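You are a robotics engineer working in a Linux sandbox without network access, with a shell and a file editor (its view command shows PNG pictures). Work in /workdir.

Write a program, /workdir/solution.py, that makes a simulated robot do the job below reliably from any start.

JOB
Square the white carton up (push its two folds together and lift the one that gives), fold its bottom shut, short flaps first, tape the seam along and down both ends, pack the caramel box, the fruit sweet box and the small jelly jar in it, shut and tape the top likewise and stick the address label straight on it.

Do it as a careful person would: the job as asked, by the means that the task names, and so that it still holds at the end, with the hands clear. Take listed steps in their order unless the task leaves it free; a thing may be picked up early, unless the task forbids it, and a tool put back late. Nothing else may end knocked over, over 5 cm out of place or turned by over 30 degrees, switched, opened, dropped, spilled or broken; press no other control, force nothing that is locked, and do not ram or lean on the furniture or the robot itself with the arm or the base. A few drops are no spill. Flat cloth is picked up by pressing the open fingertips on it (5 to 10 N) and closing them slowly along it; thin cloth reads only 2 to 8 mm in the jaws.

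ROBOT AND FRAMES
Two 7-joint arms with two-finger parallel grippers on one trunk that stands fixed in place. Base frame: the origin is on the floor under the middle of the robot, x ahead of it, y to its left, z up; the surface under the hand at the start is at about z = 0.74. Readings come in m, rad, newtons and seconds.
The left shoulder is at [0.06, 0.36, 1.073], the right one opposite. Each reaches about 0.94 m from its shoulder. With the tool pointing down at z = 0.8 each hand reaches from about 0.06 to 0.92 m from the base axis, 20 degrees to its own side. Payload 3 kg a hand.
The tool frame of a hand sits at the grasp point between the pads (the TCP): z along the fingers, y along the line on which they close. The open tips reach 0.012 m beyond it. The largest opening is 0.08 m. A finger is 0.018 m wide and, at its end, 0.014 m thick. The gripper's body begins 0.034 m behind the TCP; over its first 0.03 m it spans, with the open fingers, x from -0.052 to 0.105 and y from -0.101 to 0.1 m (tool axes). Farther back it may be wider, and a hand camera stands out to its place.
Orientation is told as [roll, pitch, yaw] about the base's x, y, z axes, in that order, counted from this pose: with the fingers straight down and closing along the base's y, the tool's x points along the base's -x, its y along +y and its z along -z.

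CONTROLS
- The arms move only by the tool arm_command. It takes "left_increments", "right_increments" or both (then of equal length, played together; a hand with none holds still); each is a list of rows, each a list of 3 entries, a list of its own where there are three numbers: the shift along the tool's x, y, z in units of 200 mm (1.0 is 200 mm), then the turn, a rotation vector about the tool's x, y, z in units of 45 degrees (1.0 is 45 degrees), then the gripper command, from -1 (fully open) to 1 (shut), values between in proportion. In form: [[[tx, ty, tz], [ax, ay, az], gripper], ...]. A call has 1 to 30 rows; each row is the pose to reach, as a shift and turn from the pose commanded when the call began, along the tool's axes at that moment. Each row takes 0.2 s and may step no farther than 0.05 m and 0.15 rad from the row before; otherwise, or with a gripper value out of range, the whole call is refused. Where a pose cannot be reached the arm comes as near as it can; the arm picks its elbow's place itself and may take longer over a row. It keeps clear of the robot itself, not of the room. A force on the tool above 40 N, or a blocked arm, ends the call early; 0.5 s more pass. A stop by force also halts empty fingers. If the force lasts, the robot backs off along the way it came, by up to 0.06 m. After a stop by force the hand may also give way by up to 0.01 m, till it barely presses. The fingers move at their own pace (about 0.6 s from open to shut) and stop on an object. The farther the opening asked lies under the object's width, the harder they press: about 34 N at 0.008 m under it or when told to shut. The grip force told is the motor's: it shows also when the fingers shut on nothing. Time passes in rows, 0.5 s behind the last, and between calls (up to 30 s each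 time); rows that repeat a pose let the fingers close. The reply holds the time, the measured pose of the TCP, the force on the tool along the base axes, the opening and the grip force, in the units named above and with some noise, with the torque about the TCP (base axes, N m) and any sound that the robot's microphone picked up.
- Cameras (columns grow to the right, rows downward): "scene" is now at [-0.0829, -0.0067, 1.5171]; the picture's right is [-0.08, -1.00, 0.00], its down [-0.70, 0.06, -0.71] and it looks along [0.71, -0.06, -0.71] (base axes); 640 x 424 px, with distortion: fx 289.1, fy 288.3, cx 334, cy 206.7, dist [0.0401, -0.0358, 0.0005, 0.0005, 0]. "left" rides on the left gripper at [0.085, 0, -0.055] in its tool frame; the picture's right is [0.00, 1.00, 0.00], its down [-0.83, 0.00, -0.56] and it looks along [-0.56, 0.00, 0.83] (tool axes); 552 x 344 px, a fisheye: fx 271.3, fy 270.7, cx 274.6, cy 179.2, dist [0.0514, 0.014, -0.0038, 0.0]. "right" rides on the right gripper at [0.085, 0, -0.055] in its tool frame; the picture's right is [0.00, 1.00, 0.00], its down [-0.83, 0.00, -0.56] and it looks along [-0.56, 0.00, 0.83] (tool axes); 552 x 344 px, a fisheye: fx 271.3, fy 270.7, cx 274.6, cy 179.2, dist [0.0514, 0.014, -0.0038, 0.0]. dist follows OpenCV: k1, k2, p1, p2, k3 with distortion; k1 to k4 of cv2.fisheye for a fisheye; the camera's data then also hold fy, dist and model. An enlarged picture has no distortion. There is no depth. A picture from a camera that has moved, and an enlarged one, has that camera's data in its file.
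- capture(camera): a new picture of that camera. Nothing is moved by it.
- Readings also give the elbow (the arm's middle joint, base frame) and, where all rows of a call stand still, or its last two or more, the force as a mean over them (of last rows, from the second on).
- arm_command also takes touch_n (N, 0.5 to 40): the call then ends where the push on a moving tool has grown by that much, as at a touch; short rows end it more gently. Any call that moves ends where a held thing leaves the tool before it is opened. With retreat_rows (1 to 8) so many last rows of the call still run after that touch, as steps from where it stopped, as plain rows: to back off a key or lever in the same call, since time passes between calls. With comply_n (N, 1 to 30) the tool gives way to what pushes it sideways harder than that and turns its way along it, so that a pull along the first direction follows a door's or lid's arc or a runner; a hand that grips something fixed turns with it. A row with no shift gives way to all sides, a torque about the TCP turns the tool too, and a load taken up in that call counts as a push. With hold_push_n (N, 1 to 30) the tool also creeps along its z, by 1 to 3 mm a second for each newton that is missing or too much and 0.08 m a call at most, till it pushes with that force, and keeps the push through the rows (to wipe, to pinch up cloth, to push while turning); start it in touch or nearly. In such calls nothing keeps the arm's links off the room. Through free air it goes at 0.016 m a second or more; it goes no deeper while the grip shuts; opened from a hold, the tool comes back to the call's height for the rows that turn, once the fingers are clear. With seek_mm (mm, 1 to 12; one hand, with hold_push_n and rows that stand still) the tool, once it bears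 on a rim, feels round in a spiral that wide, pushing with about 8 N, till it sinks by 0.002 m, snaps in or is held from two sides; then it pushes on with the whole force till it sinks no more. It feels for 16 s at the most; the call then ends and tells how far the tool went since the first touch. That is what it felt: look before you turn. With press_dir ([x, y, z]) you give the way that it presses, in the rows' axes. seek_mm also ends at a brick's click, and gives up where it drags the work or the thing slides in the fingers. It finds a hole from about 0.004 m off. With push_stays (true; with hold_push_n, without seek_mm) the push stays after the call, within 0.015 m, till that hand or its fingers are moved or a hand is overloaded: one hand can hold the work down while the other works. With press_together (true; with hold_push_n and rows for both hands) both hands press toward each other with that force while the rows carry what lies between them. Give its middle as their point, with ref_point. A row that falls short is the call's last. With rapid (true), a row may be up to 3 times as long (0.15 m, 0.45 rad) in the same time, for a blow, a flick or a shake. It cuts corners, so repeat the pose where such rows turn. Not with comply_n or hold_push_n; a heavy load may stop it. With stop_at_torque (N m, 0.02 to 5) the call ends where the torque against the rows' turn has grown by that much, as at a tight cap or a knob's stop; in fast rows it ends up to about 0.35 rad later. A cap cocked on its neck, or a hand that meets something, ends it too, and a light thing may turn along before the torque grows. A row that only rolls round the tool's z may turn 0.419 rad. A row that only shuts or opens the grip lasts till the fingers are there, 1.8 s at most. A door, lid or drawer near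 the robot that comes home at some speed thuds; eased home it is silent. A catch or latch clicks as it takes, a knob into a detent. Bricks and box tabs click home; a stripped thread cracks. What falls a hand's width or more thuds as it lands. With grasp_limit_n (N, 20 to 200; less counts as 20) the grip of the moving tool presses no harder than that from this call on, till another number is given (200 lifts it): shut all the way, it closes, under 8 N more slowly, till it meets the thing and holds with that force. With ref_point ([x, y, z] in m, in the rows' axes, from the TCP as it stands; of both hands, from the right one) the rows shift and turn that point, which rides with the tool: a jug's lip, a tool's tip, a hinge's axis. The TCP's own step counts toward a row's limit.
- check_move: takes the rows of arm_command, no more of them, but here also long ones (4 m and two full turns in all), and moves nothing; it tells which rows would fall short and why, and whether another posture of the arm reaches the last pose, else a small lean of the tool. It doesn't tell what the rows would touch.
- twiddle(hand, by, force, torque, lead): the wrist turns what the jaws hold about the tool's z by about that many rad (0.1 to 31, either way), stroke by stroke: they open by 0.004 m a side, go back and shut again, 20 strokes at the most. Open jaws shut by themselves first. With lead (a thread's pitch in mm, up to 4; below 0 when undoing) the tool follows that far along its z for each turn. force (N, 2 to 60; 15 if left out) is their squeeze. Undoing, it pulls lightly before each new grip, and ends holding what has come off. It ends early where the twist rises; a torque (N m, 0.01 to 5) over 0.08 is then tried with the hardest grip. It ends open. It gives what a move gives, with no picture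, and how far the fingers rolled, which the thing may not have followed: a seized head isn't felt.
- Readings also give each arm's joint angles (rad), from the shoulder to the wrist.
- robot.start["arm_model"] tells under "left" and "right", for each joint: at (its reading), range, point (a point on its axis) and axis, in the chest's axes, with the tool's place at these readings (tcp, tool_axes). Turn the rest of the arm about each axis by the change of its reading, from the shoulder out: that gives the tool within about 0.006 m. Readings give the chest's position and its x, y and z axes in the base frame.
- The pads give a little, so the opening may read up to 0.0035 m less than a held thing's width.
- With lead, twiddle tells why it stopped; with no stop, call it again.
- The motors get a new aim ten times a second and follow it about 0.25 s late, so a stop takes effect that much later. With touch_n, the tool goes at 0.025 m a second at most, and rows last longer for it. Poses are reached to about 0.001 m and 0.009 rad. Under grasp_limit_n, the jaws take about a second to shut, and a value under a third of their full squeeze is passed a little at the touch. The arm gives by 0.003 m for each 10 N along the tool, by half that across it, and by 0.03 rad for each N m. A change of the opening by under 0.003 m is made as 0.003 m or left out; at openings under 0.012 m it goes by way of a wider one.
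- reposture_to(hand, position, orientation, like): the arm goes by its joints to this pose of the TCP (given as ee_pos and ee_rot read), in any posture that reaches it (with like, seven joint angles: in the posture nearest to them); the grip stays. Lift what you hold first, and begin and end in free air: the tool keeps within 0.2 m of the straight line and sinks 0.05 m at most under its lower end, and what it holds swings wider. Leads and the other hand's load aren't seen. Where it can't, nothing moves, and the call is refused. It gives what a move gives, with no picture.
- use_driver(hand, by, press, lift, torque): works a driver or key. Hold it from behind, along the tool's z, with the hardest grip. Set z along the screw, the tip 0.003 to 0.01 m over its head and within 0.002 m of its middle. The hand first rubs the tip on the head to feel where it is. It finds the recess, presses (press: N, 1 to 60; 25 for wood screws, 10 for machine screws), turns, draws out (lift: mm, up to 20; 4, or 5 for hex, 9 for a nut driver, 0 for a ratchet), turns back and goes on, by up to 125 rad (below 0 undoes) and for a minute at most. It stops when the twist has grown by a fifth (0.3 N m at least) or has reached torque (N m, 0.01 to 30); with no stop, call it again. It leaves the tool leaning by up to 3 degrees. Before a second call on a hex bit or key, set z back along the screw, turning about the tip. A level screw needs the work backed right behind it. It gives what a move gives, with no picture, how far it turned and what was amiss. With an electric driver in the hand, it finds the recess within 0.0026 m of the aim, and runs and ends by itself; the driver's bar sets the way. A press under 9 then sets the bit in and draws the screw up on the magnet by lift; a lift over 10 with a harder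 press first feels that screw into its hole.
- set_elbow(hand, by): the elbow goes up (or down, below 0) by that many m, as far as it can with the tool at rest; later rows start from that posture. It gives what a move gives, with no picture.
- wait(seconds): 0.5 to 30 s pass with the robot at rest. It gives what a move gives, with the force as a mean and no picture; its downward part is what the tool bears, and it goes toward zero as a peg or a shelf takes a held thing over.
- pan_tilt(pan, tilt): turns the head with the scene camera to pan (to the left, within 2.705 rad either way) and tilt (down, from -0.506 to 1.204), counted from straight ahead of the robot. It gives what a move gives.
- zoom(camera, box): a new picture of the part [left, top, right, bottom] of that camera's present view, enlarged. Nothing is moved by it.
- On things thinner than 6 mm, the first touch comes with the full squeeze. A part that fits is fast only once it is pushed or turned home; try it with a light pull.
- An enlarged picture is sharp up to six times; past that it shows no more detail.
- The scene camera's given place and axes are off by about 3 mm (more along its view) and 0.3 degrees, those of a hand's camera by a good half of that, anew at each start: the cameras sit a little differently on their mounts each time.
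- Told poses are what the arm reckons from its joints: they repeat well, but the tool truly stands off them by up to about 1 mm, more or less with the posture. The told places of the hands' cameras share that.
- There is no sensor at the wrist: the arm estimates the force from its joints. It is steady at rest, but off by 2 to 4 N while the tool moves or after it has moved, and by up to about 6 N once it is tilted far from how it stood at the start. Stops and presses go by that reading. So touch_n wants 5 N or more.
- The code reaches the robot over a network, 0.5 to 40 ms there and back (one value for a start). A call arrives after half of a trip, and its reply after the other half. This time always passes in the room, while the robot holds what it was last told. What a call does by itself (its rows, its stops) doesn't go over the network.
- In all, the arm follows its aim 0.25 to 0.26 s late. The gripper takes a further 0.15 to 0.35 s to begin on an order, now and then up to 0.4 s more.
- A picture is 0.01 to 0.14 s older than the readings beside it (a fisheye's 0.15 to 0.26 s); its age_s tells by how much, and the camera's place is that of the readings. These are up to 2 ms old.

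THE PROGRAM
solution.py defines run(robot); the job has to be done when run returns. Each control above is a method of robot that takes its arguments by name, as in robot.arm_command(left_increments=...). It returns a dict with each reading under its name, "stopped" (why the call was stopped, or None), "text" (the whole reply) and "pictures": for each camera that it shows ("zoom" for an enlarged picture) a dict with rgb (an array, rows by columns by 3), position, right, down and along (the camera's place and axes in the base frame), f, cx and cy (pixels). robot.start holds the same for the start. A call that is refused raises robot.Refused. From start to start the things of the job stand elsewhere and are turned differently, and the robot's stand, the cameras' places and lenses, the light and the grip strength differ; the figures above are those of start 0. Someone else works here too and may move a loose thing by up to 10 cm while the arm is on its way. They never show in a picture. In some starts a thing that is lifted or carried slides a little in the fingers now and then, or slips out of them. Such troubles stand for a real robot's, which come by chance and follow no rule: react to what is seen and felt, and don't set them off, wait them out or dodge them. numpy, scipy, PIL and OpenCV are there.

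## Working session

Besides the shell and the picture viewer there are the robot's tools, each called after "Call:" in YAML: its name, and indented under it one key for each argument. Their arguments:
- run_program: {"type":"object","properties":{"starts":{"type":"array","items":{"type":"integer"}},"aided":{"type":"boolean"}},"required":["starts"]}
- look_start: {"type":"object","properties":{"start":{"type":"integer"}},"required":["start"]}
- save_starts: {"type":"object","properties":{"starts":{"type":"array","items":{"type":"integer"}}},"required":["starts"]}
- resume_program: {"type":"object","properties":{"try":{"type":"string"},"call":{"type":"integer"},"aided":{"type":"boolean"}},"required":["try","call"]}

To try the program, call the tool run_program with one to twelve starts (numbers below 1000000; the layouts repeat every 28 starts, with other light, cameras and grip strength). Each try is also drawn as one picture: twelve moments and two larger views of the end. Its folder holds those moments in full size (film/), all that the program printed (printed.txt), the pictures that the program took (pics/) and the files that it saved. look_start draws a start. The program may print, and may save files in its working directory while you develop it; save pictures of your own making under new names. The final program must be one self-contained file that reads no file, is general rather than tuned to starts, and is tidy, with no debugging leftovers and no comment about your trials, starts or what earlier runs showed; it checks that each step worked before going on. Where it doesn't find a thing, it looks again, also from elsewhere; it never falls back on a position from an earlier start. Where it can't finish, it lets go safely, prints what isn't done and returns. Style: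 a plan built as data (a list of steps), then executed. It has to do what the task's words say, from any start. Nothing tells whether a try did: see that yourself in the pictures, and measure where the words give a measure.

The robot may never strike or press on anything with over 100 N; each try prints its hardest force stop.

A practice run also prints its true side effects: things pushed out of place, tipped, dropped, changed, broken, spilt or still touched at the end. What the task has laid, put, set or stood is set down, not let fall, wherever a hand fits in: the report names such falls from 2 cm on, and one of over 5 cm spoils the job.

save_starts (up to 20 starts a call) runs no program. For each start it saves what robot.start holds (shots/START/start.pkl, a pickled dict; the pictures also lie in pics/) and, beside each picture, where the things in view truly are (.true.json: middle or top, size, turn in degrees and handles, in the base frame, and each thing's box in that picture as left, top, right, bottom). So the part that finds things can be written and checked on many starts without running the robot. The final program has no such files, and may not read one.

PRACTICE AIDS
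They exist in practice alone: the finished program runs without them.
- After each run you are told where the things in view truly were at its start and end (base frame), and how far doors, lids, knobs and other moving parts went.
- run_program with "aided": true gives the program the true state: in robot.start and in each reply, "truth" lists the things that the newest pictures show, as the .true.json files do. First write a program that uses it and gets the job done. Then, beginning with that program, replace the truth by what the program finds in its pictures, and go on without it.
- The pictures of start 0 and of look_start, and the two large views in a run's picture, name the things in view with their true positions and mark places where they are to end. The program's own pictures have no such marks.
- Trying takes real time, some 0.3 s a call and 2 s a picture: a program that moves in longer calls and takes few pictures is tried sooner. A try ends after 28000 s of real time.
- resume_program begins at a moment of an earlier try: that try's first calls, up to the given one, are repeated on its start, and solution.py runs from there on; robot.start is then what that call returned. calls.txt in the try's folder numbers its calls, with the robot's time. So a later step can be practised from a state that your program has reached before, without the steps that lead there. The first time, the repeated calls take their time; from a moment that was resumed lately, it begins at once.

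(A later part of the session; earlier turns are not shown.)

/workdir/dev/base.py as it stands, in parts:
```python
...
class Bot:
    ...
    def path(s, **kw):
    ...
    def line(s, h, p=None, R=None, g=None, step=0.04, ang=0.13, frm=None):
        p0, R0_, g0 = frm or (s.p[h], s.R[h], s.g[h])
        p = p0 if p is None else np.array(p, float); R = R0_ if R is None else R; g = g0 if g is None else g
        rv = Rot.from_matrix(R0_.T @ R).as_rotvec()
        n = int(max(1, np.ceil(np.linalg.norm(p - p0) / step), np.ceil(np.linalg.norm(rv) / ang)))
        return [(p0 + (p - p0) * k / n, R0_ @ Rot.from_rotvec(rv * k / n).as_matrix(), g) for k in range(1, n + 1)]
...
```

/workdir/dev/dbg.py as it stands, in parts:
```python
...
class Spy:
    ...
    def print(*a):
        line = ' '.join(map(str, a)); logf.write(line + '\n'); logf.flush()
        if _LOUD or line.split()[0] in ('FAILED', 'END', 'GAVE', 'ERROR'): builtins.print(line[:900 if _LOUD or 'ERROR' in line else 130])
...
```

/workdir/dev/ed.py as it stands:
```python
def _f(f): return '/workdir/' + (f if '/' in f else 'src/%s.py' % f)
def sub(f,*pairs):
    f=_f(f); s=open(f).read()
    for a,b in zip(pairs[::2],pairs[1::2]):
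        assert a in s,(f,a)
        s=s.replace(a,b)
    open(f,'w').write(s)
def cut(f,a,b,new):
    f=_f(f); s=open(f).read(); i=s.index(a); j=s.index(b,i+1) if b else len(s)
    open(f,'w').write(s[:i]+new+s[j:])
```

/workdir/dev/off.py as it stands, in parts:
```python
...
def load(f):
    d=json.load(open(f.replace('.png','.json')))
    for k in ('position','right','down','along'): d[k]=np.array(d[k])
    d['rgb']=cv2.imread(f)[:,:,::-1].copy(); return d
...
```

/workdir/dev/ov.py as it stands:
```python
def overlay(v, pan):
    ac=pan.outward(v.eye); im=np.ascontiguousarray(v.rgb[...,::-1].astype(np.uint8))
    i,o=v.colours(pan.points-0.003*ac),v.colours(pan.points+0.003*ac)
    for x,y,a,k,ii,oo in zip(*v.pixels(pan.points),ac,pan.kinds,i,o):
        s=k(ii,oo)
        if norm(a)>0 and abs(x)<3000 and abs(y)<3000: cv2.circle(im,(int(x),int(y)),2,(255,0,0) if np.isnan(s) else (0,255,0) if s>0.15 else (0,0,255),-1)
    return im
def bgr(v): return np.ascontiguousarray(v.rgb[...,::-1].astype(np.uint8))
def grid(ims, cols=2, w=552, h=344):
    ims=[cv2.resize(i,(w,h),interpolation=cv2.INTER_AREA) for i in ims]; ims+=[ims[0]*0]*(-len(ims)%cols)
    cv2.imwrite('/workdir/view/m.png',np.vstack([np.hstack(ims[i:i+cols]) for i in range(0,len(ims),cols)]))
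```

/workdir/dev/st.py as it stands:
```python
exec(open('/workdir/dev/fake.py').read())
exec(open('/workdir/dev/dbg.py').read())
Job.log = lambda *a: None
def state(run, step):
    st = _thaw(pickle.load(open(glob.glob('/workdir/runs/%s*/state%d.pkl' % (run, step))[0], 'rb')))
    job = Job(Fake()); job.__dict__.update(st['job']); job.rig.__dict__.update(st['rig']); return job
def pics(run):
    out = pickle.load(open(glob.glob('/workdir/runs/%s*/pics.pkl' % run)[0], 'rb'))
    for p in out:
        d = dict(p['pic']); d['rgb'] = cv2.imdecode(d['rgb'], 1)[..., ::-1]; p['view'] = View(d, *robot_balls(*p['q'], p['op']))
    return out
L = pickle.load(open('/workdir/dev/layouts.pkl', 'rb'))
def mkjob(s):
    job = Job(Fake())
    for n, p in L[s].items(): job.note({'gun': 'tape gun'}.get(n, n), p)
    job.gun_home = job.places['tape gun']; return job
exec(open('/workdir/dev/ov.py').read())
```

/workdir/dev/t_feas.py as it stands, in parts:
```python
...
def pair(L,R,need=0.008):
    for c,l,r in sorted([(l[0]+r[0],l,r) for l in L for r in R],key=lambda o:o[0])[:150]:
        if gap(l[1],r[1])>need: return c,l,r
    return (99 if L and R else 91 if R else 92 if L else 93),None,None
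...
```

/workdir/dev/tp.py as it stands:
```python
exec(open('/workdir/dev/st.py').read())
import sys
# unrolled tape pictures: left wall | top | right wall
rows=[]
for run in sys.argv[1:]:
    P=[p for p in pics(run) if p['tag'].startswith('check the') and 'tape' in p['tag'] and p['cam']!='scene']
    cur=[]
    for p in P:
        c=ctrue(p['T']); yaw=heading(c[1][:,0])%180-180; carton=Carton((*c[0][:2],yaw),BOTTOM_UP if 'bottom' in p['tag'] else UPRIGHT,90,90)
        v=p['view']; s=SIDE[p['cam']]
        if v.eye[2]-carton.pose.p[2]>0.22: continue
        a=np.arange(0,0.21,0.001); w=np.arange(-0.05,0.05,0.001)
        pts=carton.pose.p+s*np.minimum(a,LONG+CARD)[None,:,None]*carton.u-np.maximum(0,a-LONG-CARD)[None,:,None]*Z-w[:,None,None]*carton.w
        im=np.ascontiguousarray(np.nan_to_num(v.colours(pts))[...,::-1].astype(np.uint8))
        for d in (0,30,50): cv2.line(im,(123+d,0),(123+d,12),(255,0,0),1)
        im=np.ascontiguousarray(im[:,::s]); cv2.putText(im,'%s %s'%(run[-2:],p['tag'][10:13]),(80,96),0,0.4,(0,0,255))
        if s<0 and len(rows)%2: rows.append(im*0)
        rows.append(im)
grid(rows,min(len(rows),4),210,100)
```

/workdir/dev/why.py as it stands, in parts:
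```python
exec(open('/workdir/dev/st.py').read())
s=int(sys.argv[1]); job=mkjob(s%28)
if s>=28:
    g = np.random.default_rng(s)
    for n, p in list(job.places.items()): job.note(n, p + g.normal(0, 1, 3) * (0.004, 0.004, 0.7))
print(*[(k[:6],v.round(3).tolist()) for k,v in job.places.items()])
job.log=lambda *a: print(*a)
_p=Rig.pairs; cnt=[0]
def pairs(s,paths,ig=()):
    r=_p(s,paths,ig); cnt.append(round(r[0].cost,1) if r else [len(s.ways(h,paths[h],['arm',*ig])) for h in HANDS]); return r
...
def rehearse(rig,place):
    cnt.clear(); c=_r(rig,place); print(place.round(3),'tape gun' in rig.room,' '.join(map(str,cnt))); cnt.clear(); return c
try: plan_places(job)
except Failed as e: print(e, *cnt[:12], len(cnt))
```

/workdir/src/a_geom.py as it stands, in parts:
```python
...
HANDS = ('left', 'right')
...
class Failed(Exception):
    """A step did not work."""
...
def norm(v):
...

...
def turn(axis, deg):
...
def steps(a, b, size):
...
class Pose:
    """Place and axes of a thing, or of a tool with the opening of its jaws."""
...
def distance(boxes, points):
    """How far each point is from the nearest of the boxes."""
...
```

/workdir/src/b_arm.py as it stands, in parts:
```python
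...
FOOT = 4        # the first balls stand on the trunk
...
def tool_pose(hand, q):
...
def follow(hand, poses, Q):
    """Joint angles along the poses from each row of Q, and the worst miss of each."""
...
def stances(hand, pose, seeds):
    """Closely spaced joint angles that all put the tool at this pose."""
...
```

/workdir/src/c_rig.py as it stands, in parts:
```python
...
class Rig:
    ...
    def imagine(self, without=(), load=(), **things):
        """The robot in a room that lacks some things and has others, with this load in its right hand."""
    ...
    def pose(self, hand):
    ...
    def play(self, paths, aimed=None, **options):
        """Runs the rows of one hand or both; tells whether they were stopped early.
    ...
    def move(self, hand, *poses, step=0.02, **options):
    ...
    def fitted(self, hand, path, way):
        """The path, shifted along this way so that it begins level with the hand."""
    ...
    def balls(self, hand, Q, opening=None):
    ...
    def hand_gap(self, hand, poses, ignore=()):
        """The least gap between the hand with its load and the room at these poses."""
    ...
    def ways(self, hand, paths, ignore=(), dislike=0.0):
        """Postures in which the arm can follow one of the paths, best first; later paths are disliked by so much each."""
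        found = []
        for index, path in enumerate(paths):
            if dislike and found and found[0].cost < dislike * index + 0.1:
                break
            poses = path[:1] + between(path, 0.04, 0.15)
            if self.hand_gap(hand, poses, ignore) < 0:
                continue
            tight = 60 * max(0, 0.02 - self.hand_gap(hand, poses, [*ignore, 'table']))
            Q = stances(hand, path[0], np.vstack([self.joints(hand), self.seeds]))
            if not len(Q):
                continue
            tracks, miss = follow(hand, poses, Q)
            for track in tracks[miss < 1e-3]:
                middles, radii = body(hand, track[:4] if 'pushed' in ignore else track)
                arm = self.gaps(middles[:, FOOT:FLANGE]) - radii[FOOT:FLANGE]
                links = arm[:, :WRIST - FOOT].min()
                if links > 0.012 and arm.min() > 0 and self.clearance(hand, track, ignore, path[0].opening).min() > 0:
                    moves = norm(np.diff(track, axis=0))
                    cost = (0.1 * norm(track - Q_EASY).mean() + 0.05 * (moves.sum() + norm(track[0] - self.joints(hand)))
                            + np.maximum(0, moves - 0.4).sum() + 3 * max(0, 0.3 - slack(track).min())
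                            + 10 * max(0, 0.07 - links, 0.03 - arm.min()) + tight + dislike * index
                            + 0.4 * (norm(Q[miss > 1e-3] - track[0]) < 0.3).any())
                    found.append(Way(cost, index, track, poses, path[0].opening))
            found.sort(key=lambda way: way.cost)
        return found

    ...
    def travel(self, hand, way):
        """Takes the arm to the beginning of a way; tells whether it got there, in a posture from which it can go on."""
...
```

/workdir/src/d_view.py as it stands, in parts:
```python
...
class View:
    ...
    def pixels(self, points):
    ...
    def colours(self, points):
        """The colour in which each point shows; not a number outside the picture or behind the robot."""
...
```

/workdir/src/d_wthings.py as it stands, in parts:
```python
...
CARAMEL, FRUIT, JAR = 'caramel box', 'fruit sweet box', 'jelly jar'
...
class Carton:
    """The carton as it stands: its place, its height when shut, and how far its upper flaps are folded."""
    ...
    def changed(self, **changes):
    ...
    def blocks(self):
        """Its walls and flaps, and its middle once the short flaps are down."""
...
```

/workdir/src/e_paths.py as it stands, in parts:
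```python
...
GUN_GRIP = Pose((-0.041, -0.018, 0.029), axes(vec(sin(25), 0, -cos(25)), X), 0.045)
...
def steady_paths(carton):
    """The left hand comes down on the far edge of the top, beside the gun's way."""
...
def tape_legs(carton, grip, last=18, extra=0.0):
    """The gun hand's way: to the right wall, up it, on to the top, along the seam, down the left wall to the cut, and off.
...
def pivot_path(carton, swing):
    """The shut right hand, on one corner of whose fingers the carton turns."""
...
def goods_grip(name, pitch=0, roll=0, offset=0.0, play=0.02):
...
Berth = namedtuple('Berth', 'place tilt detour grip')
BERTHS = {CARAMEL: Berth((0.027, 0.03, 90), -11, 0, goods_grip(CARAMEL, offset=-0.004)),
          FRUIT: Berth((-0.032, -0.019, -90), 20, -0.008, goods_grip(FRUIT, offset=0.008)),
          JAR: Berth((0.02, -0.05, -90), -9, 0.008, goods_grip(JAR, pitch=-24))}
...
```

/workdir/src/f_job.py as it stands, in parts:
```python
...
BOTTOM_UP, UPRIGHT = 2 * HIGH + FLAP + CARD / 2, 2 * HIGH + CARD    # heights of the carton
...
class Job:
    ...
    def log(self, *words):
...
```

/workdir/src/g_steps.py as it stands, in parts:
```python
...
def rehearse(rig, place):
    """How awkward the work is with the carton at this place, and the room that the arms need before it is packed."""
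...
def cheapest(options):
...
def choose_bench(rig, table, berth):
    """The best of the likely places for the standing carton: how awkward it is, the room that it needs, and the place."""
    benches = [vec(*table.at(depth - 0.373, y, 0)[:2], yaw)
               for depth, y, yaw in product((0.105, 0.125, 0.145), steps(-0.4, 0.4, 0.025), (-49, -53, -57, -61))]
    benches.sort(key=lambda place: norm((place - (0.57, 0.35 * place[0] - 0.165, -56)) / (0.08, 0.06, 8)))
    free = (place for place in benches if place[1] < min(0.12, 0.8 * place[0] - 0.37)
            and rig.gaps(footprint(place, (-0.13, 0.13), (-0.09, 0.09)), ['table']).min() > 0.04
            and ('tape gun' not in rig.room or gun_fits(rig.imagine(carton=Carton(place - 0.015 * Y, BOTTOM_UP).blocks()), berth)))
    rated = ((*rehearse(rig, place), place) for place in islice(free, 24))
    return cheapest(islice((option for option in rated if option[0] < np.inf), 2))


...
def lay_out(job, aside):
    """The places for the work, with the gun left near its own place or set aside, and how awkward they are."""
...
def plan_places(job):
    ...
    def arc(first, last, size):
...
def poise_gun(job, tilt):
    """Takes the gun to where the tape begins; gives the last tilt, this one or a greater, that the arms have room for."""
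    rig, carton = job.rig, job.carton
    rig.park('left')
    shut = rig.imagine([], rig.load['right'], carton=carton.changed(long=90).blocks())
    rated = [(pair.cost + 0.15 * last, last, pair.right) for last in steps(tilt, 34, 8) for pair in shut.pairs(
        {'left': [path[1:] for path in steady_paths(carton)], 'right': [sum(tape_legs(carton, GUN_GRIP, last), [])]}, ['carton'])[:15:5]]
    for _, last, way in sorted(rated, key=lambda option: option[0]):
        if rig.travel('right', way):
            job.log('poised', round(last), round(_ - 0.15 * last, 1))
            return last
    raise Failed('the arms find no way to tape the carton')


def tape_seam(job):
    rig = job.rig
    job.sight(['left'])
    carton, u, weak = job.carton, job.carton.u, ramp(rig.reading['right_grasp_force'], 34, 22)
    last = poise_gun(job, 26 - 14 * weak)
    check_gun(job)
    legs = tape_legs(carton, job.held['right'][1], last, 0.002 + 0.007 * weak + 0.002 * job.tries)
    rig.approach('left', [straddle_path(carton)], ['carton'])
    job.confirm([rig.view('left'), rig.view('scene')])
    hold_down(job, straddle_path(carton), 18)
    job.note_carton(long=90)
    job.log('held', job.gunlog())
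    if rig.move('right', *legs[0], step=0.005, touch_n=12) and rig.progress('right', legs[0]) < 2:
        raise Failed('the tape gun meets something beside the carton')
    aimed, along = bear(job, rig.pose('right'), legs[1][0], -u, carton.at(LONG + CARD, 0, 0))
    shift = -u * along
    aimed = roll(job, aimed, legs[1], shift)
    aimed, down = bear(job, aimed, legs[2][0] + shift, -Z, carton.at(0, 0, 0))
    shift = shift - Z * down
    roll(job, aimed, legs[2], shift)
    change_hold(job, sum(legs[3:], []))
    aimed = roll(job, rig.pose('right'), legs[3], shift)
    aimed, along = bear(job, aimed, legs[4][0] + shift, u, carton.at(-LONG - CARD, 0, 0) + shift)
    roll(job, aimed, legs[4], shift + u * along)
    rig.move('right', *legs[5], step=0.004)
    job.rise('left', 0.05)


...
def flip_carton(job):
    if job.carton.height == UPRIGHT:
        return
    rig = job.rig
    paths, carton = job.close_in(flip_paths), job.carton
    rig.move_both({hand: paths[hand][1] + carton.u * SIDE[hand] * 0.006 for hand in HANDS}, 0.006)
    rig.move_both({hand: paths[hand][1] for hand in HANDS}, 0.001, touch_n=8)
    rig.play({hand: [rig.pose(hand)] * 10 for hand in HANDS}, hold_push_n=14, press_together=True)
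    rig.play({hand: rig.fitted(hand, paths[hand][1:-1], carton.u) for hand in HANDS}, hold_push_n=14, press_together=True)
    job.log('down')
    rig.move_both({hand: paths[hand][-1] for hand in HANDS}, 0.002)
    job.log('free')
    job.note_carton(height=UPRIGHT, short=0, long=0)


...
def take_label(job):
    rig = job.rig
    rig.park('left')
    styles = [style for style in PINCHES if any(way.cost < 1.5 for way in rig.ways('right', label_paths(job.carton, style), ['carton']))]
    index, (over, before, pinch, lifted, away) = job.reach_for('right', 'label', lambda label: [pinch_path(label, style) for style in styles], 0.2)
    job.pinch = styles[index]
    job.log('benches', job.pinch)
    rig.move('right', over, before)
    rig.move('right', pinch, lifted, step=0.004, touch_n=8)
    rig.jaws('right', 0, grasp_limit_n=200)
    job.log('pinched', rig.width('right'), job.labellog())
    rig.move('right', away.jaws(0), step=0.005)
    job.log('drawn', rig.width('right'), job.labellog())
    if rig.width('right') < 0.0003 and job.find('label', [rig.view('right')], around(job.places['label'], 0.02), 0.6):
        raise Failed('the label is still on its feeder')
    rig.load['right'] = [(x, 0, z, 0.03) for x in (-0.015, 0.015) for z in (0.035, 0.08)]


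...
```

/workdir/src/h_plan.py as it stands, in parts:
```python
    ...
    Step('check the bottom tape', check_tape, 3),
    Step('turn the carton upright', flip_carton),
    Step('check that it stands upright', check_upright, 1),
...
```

View /workdir/view/m.png

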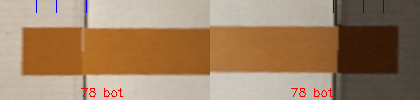

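```bash
cd /workdir && sed -n '/== 11/,/== 14/p' runs/078_start37/log.txt | sed 's/ F \[.*//' | cut -c1-130 | grep -E "rolled|bear|poised|in hand|SLIP|steady" | head -16; grep -h " down " runs/078*/log.txt | grep "c=.*0.79" | cut -c1-50 | tr '\n' ';'; cat > /tmp/t4.py <<'E'
exec(open('/workdir/dev/st.py').read())
job=state('078_start40',14); rig=job.rig
print(job.carton.place, job.layout.bench, job.places['tape gun'])
for c in (job.carton, job.carton.changed(place=job.layout.bench)):
  for sw in (0,20,-20,35,-35,50):
    P=pivot_path(c,sw); w=rig.ways('right',[P],['arm','carton'])
    print(sw,{n[:5]:round(float(rig.hand_gap('right',P,[m for m in rig.room if m!=n])),3) for n in ('table','label','tape gun')},len(w),len(rig.imagine(['label','tape gun']).ways('right',[P],['arm','carton'])),[len(stances('right',P[k],rig.seeds)) for k in (0,10,-1)], w and round(w[0].cost,1))
E
python3 /tmp/t4.py; python3 dev/tp.py 078_start37
```

```text
#194 poised 34 1.7
#195 in hand -0.0003 0.6667
#203 bear -0.0011 rol [133. -1. -54.] w=22.6 G=22 M=-0.69 off [-1. 1. -2.]
#204 rolled [114. 14.] 0.1 rol [114. -1. 15.] w=22.0 G=22 M=-0.03 off [ 2. -1. -1.]
#205 bear 0.0007 rol [116. -1. 12.] w=22.0 G=22 M=0.60 off [ 1. -2. -1.]
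#206 rolled [41. 13.] -0.2 rol [42. -2. 12.] w=22.0 G=22 M=0.19 off [ 1. -1. -1.]
#212 steady 2 0.8 0.0252
#215 rolled [0. 8.] 0.6 rol [-2. 0. 13.] w=22.0 G=22 M=0.18 off [ 1. -1. 0.]
#216 rolled [-48. 7.] -0.6 rol [-46. 1. 12.] w=22.3 G=22 M=-0.67 off [-0. -1. 0.]
#217 rolled [-92. 5.] -0.6 rol [-90. 0. 8.] w=22.6 G=21 M=-0.63 off [-0. 1. 1.]
#218 rolled [-143. -8.] 0.5 rol [-144. 0. -8.] w=22.0 G=22 M=0.27 off [ 0. -1. 1.]
#219 bear 0.0033 rol [-131. 0. -4.] w=22.0 G=22 M=0.66 off [ 0. -2. 1.]
#220 bear 0.0029 rol [-129. 0. -4.] w=22.6 G=22 M=0.69 off [ 0. -3. 1.]
#221 rolled [-123. -52.] 0.5 rol [-126. 1. -52.] w=22.9 G=22 M=0.55 off [ 1. -4. 1.]
#222 rolled [-122. -53.] 0.8 rol [-129. 1. -49.] w=23.2 G=22 M=0.75 off [ 2. -4. 1.]
  !SLIP #225 red tape gun [ 35. -18.  19.] [ 38. -16.  17.] -58.0 90
#315 down F [-14. -1. -1.] [14. -0. 1.] lb=94 rb=9;#353 down F [-12. -1. -2.] [15. 0. -0.] lb=94 rb=9;#268 down F [-15. 0. -1.] [14. -3. -2.] lb=96 rb=9;#265 down F [-13. -3. 1.] [14. -0. -1.] lb=94 rb=9;#284 down F [-3. 3. -3.] [3. 0. 3.] lb=94 rb=94 th;#318 down F [-14. -1. 1.] [13. 2. 2.] lb=93 rb=96 ;#306 down F [-3. -1. -3.] [2. 2. 3.] lb=94 rb=96 t;#286 down F [-14. 1. 1.] [13. 1. 0.] lb=91 rb=98 t;#260 down F [-13. 1. 2.] [14. -2. 2.] lb=96 rb=93 ;[  0.6097   0.0789 -53.0534] [  0.6173   0.0729 -53.    ] [ 0.8983 -0.242  13.0773]
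0 {'table': 0.043, 'label': -0.005, 'tape ': 0.087} 0 36 [37, 42, 34] []
20 {'table': 0.043, 'label': -0.001, 'tape ': 0.085} 0 44 [44, 45, 37] []
-20 {'table': 0.045, 'label': -0.01, 'tape ': 0.089} 0 0 [0, 32, 0] []
35 {'table': 0.044, 'label': -0.018, 'tape ': 0.084} 0 46 [45, 49, 56] []
-35 {'table': 0.037, 'label': -0.012, 'tape ': 0.091} 0 0 [0, 0, 0] []
50 {'table': 0.023, 'label': -0.018, 'tape ': 0.083} 0 62 [62, 68, 58] []
0 {'table': 0.043, 'label': -0.001, 'tape ': 0.077} 0 36 [37, 41, 35] []
20 {'table': 0.043, 'label': 0.003, 'tape ': 0.075} 43 43 [43, 44, 38] 1.4
-20 {'table': 0.045, 'label': -0.004, 'tape ': 0.08} 0 0 [0, 35, 0] []
35 {'table': 0.044, 'label': -0.018, 'tape ': 0.074} 0 43 [43, 45, 54] []
-35 {'table': 0.037, 'label': -0.006, 'tape ': 0.081} 0 0 [0, 0, 0] []
50 {'table': 0.023, 'label': -0.025, 'tape ': 0.073} 0 62 [61, 66, 57] []
```

View /workdir/view/m.png

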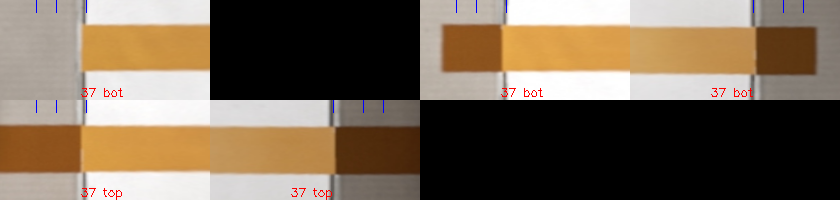

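```bash
cd /workdir && grep -h "poised" runs/078*/log.txt | sed 's/ F \[.*//; s/#[0-9]* poised//' | tr '\n' ';'; echo; grep -h -o "held.*G=[0-9]*" runs/078*/log.txt | grep -o "G=.*" | tr '\n' ' '; echo; grep -B1 -A2 "STOP #28" runs/078_start45/log.txt | cut -c1-150; cat > /tmp/t4.py <<'E'
exec(open('/workdir/dev/st.py').read())
job=state('078_start37',11); rig=job.rig
print(job.carton.place, job.layout.bench)
for last in (12,19):
 for yaw in (-53,-57,-61):
  out=[]
  for x in (0.54,0.57,0.60,0.64):
    row=''
    for y in (-0.02,0.02,0.06,0.1):
        c=Carton((x,y,yaw),BOTTOM_UP,90,90); t=rig.imagine([],rig.load['right'],carton=c.blocks())
        w=t.ways('right',[sum(tape_legs(c,GUN_GRIP,last),[])],['arm','carton'])
        row+='%2d/%.1f '%(len(w),w[0].cost) if w else '  --   '
    out.append(row)
  print(last,yaw,'| '.join(out))
for r in (45,49):
    job=state('078_start%d'%r,15); rig=job.rig; p=[p for p in pics('078_start%d'%r) if 'turn the' in p['tag']][-1]
    q=np.array(p['q'][1]); now=tool_pose('right',q); c=job.carton.changed(height=BOTTOM_UP)
    sw=min((0,20,-20,35),key=lambda s:norm((pivot_path(c,s)[0].R-now.R).ravel())); P=pivot_path(c,sw)
    tr=follow('right',P[:-1],q[None])[0][0]; m,rad=rig.balls('right',tr[-1:],0)
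    print(r,sw,tr[-1].round(2),{n[:5]:(round(float(g.min()),3),int(g.argmin())+FOOT) for n in rig.room for g in [distance(rig.room[n],m[0,FOOT:])-rad[FOOT:]] if g.min()<0.06})
E
OMP_NUM_THREADS=1 python3 /tmp/t4.py
```

```text
 26 1.7; 26 1.9; 34 1.7; 19 2.1; 12 2.1; 26 2.0; 26 1.9; 26 1.6; 22 2.0; 23 1.6; 18 2.0; 18 2.0; 19 1.9; 19 2.0; 26 1.9; 26 1.7; 26 2.1; 26 1.9; 26 1.6; 12 2.0; 12 1.9;
G=38 G=38 G=22 G=22 G=22 G=38 G=44 G=44 G=31 G=31 G=27 G=27 G=28 G=29 G=39 G=40 G=44 G=44 G=21 G=21 
#279 confirm [0.665 0.054] [-56.5 -1.8 -0.2 -0.1 0.4 0.1] 0.62 ERR -3,5/0.4 lb=96 rb=95 th=89.4 c=[0.669 0.049 0.879] yaw=-56.9 tilt=0.0
  STOP #284 stopped in row 29 (right hand): the force on the tool passed its limit at 44 N (the readings are from after the stop); the commanded pose 
#284 down F [-3. 3. -3.] [3. 0. 3.] lb=94 rb=94 th=89.4 c=[0.667 0.047 0.795] yaw=-57.0 tilt=0.0
#285 free F [ 2. 2. -3.] [-1. -0. -1.] lb=94 rb=94 th=89.4 c=[0.67 0.05 0.795] yaw=-57.1 tilt=0.0
[  0.5673   0.0384 -57.7684] [  0.572    0.0314 -57.    ]
12 -53  7/0.8  9/0.8 14/0.7 16/0.7 |  6/0.8 11/0.8 12/0.7 12/0.7 |  5/1.0  8/0.7 10/0.7  9/0.7 |  4/1.1  5/0.8  5/0.7  6/0.7 
12 -57  8/0.8 12/0.8 14/0.8 12/0.8 |  7/0.8 12/0.8 15/0.7 14/0.7 | 11/0.8 11/0.7 11/0.7 12/0.7 |  5/0.9 10/0.7 12/0.7 10/0.7 
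12 -61 13/0.8 11/0.8 12/0.8 11/0.8 | 11/0.8 15/0.8 13/0.8 12/0.8 | 12/0.8 13/0.7 15/0.7 13/0.7 | 10/0.7 11/0.7 12/0.7 13/0.7 
19 -53  7/0.8  9/0.8 14/0.7 16/0.7 |  6/0.8 11/0.7 12/0.7 12/0.7 |  5/1.0  8/0.7 10/0.7  9/0.7 |  4/1.1  5/0.8  5/0.7  6/0.7 
19 -57  8/0.8 12/0.7 14/0.7 12/0.7 |  7/0.8 12/0.7 15/0.7 14/0.7 | 11/0.7 11/0.7 11/0.7 12/0.7 |  5/0.9 10/0.7 12/0.7 10/0.7 
19 -61 13/0.8 11/0.8 12/0.8 11/0.8 | 11/0.7 15/0.7 13/0.7 12/0.7 | 12/0.7 13/0.7 15/0.7 13/0.7 | 10/0.7 11/0.7 12/0.7 13/0.7 
45 0 [-0.06  1.22  0.57  1.    0.21  1.19 -1.9 ] {'table': (0.043, 49), 'carto': (0.003, 55)}
49 0 [-0.18  1.04  0.65  1.44  0.21  1.   -1.95] {'table': (0.043, 49), 'label': (0.031, 49), 'carto': (0.003, 55)}
```

```bash
cd /workdir && cat > /tmp/e.py <<'E'
exec(open('/workdir/dev/ed.py').read())
cut('g_steps',"    rated = [(pair.cost + 0.15 * last","def tape_seam(job):","""    holds = [path[1:] for path in steady_paths(carton)]
    options = [(last, shut.pairs({'left': holds, 'right': [sum(tape_legs(carton, GUN_GRIP, last), [])]}, ['carton'])) for last in steps(tilt, 34, 8)]
    _, last, pairs = cheapest((pairs[0].cost + 0.15 * last, last, pairs) for last, pairs in options if pairs)
    if not pairs or not any(rig.travel('right', way) for way in {pair.right.cost: pair.right for pair in pairs}.values()):
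        raise Failed('the arms find no way to tape the carton')
    job.log('poised', round(last), round(pairs[0].cost, 1))
    return last


""")
sub('c_rig',"tight = 60 * max(0, 0.02 - self.hand_gap(hand, poses, [*ignore, 'table']))","tight = np.interp(self.hand_gap(hand, poses, [*ignore, 'table']), (0, 0.01, 0.02), (3, 0.6, 0))")
sub('e_paths',"Berth((0.027, 0.03, 90), -11, 0, goods_grip(CARAMEL, offset=-0.004))","Berth((0.028, 0.035, 90), -11, 0, goods_grip(CARAMEL, offset=-0.008))",
"goods_grip(FRUIT, offset=0.008)","goods_grip(FRUIT, offset=0.01)")
sub('g_steps',"""    rig.play({hand: rig.fitted(hand, paths[hand][1:-1], carton.u) for hand in HANDS}, hold_push_n=14, press_together=True)
""","""    rig.play({hand: rig.fitted(hand, paths[hand][1:-6], carton.u) for hand in HANDS}, hold_push_n=14, press_together=True)
    job.log('low')
    rig.play({hand: rig.fitted(hand, paths[hand][-7:-1], carton.u) for hand in HANDS}, hold_push_n=14, press_together=True, touch_n=10)
""","""    rig.move('right', pinch, lifted, step=0.004, touch_n=8)
""","""    rig.move('right', pinch, step=0.004, touch_n=8)
    rig.move('right', rig.pose('right') + (lifted.p - pinch.p), step=0.004)
""")
E
python3 /tmp/e.py; cat > /tmp/t4.py <<'E'
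src=open('/workdir/dev/why.py').read().replace("try: plan_places(job)","exec(open('/workdir/src/g_steps.py').read().split('def choose_bench')[1].split('def flat_area')[0].join(['def choose_bench','']).replace('np.inf), 2)','np.inf), 9)').replace('free, 24','free, 40'))\ntry: lay_out(job,True)").replace("print(place.round(3),'tape gun' in rig.room,' '.join(map(str,cnt)))","print(place.round(3),cnt[0],round(c[0],1)) if c[0]<99 else print('x',end='')")
exec(src)
E
export OMP_NUM_THREADS=1; python3 /tmp/t4.py 40 | tail -n +2 > /tmp/o40 & python3 /tmp/t4.py 49 | tail -n +2; wait; cat /tmp/o40
```

```text
xx[  0.594   0.032 -53.   ] 4.0 17.4
[  0.59    0.057 -53.   ] 1.7 11.0
[  0.61    0.059 -57.   ] 1.8 11.5
x[  0.61    0.059 -53.   ] 1.0 9.5
[  0.613   0.035 -53.   ] 1.6 11.1
xxx[  0.586   0.081 -57.   ] 1.3 11.2
[  0.63    0.062 -57.   ] 1.0 9.7
[  0.606   0.084 -57.   ] 1.0 9.9
x[  0.586   0.081 -53.   ] 1.0 10.3
benches 9.5 2.3
xxxxxxxxx[  0.633   0.069 -53.   ] 2.0 11.9
[  0.608   0.089 -53.   ] 2.6 12.4
[  0.638   0.044 -53.   ] 3.1 15.9
[  0.628   0.093 -57.   ] 2.8 12.9
x[  0.628   0.093 -53.   ] 1.1 9.8
x[  0.652   0.073 -57.   ] 1.6 12.8
[  0.613   0.064 -49.   ] 1.8 11.6
xx[  0.652   0.073 -53.   ] 1.1 10.6
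[  0.657   0.048 -57.   ] 1.9 15.2
benches 9.8 2.8
```

```bash
cd /workdir && cat > /tmp/e.py <<'E'
exec(open('/workdir/dev/ed.py').read())
cut('g_steps',"    rated = ((*rehearse(rig, place), place) for place in islice(free, 24))","def flat_area","""    rated, found = ((*rehearse(rig, place), place) for place in islice(free, 40)), []
    for option in (option for option in rated if option[0] < np.inf):
        found.append(option)
        if cheapest(found)[0] < 9.4 + 0.4 * len(found):
            break
    return cheapest(found)


""")
E
python3 /tmp/e.py; cat > /tmp/t4.py <<'E'
exec(open('/workdir/dev/st.py').read())
P=pics('078_start34'); ims=[]
for p in P:
    if p['n']>180 or 'take the tape' in p['tag']:
        t=p['T']['red tape gun']; x,y=p['view'].pixels(np.array(t['centre'])); im=bgr(p['view'])
        s=0.2*p['view'].data['f']/norm(np.array(t['centre'])-p['view'].eye)
        if 0<x<im.shape[1] and 0<y<im.shape[0]:
            print(p['n'],p['cam'],t); ims.append(cv2.getRectSubPix(im,(int(2.4*s),int(1.5*s)),(float(x),float(y))))
grid([ims[0]]+ims[-3:],2,480,300)
E
python3 /tmp/t4.py | cut -c1-250
```

```text
168 right {'name': 'red tape gun', 'centre': [0.714, -0.362, 0.769], 'size': [0.307, 0.125, 0.058], 'yaw': 0.0, 'tilt': 0, 'foot_top_z': [0.74, 0.798], 'handles': [[0.62, -0.379, 0.769]]}
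186 scene {'name': 'red tape gun', 'centre': [0.842, -0.144, 0.767], 'size': [0.307, 0.125, 0.058], 'yaw': -60.0, 'tilt': 176, 'foot_top_z': [0.727, 0.808], 'handles': [[0.811, -0.054, 0.761]]}
187 scene {'name': 'red tape gun', 'centre': [0.842, -0.144, 0.767], 'size': [0.307, 0.125, 0.058], 'yaw': -60.0, 'tilt': 176, 'foot_top_z': [0.727, 0.808], 'handles': [[0.811, -0.054, 0.761]]}
188 scene {'name': 'red tape gun', 'centre': [0.842, -0.144, 0.767], 'size': [0.307, 0.125, 0.058], 'yaw': -60.0, 'tilt': 176, 'foot_top_z': [0.727, 0.808], 'handles': [[0.811, -0.054, 0.761]]}
191 left {'name': 'red tape gun', 'centre': [0.842, -0.144, 0.767], 'size': [0.307, 0.125, 0.058], 'yaw': -60.0, 'tilt': 176, 'foot_top_z': [0.727, 0.808], 'handles': [[0.811, -0.054, 0.761]]}
```

View /workdir/view/m.png

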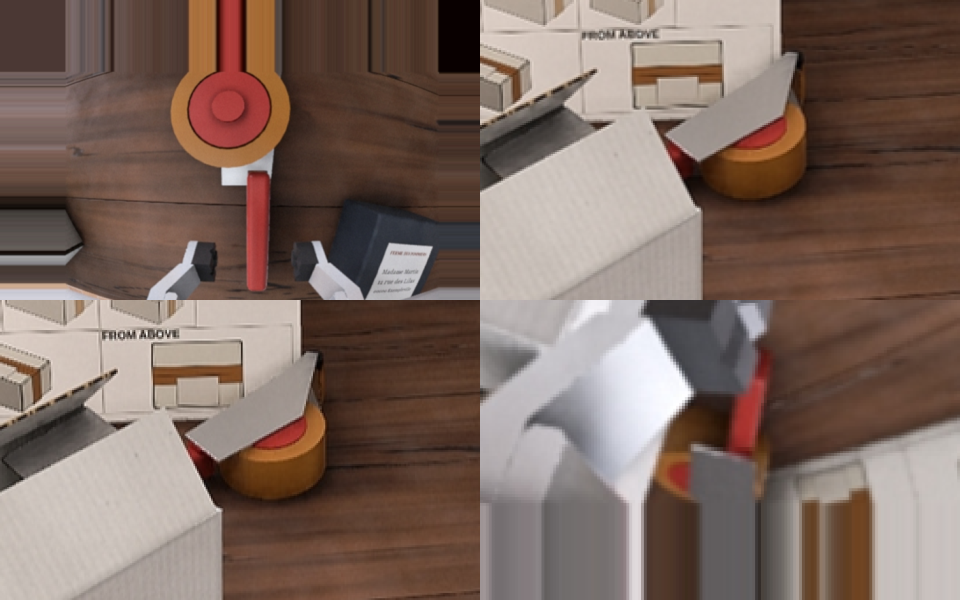

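```bash
cd /workdir
cat > /tmp/t4.py <<'E'
exec(open('/workdir/dev/st.py').read())
P=pics('078_start34'); v=[p for p in P if p['n']==188][0]['view']
g=Pose((0.842,-0.144,0.767),turn(Z,-60.4)@turn(Y,-4)); 
xs=np.arange(-0.08,0.18,0.0004); ys=np.arange(0.08,-0.08,-0.0004)
pts=g.p+xs[None,:,None]*g.R[:,0]+ys[:,None,None]*g.R[:,1]+0.029*g.R[:,2]
im=np.ascontiguousarray(np.nan_to_num(v.colours(pts))[...,::-1].astype(np.uint8))
for k in range(0,650,50): cv2.line(im,(k,0),(k,400),(255,0,0),1); cv2.putText(im,str(-80+k*2//5),(k+2,395),0,0.4,(255,255,255))
for k in range(0,400,50): cv2.line(im,(0,k),(650,k),(255,0,0),1); cv2.putText(im,str(80-k*2//5),(620,k-2),0,0.4,(255,255,255))
cv2.imwrite('/workdir/view/m.png',im); print(im[150,300],im[320,300])
E
python3 /tmp/t4.py
```

```text
[255   0   0] [255   0   0]
```

View /workdir/view/m.png

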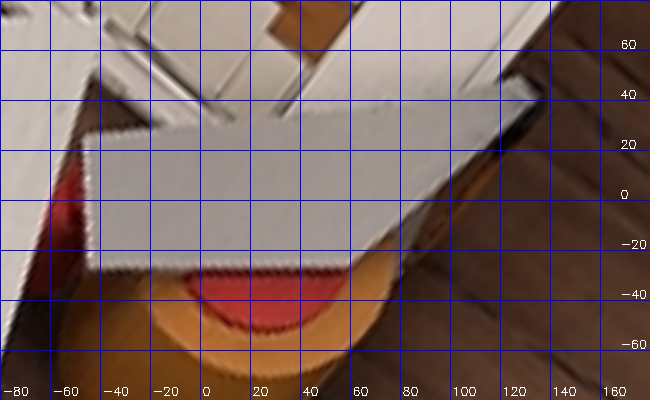

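```bash
cd /workdir && ls src dev && wc -c src/*
```

```text
dev:
base.py
chk.py
dbg.py
dry.py
dry.sh
dry_stubs.py
e1.py
e_long.py
e_short.py
e_short2.py
ed.py
fake.py
final.sh
g0.py
kin.py
l0.py
last.sh
lay.py
lay2.py
layouts.pkl
lg.sh
mk.sh
mont.py
off.py
offl.py
ov.py
src_old
st.py
summ.py
t_feas.py
t_hyp.py
t_hyp2.py
t_hyp3.py
t_lay.py
t_plan.py
t_see.py
top.py
tp.py
v.sh
why.py

src:
a_geom.py
b_arm.py
c_rig.py
d_view.py
d_wthings.py
e_paths.py
f_job.py
g_steps.py
h_plan.py
  3934 src/a_geom.py
  5156 src/b_arm.py
 13961 src/c_rig.py
 10491 src/d_view.py
  5560 src/d_wthings.py
 13130 src/e_paths.py
 13464 src/f_job.py
 32599 src/g_steps.py
  2485 src/h_plan.py
100780 total
```

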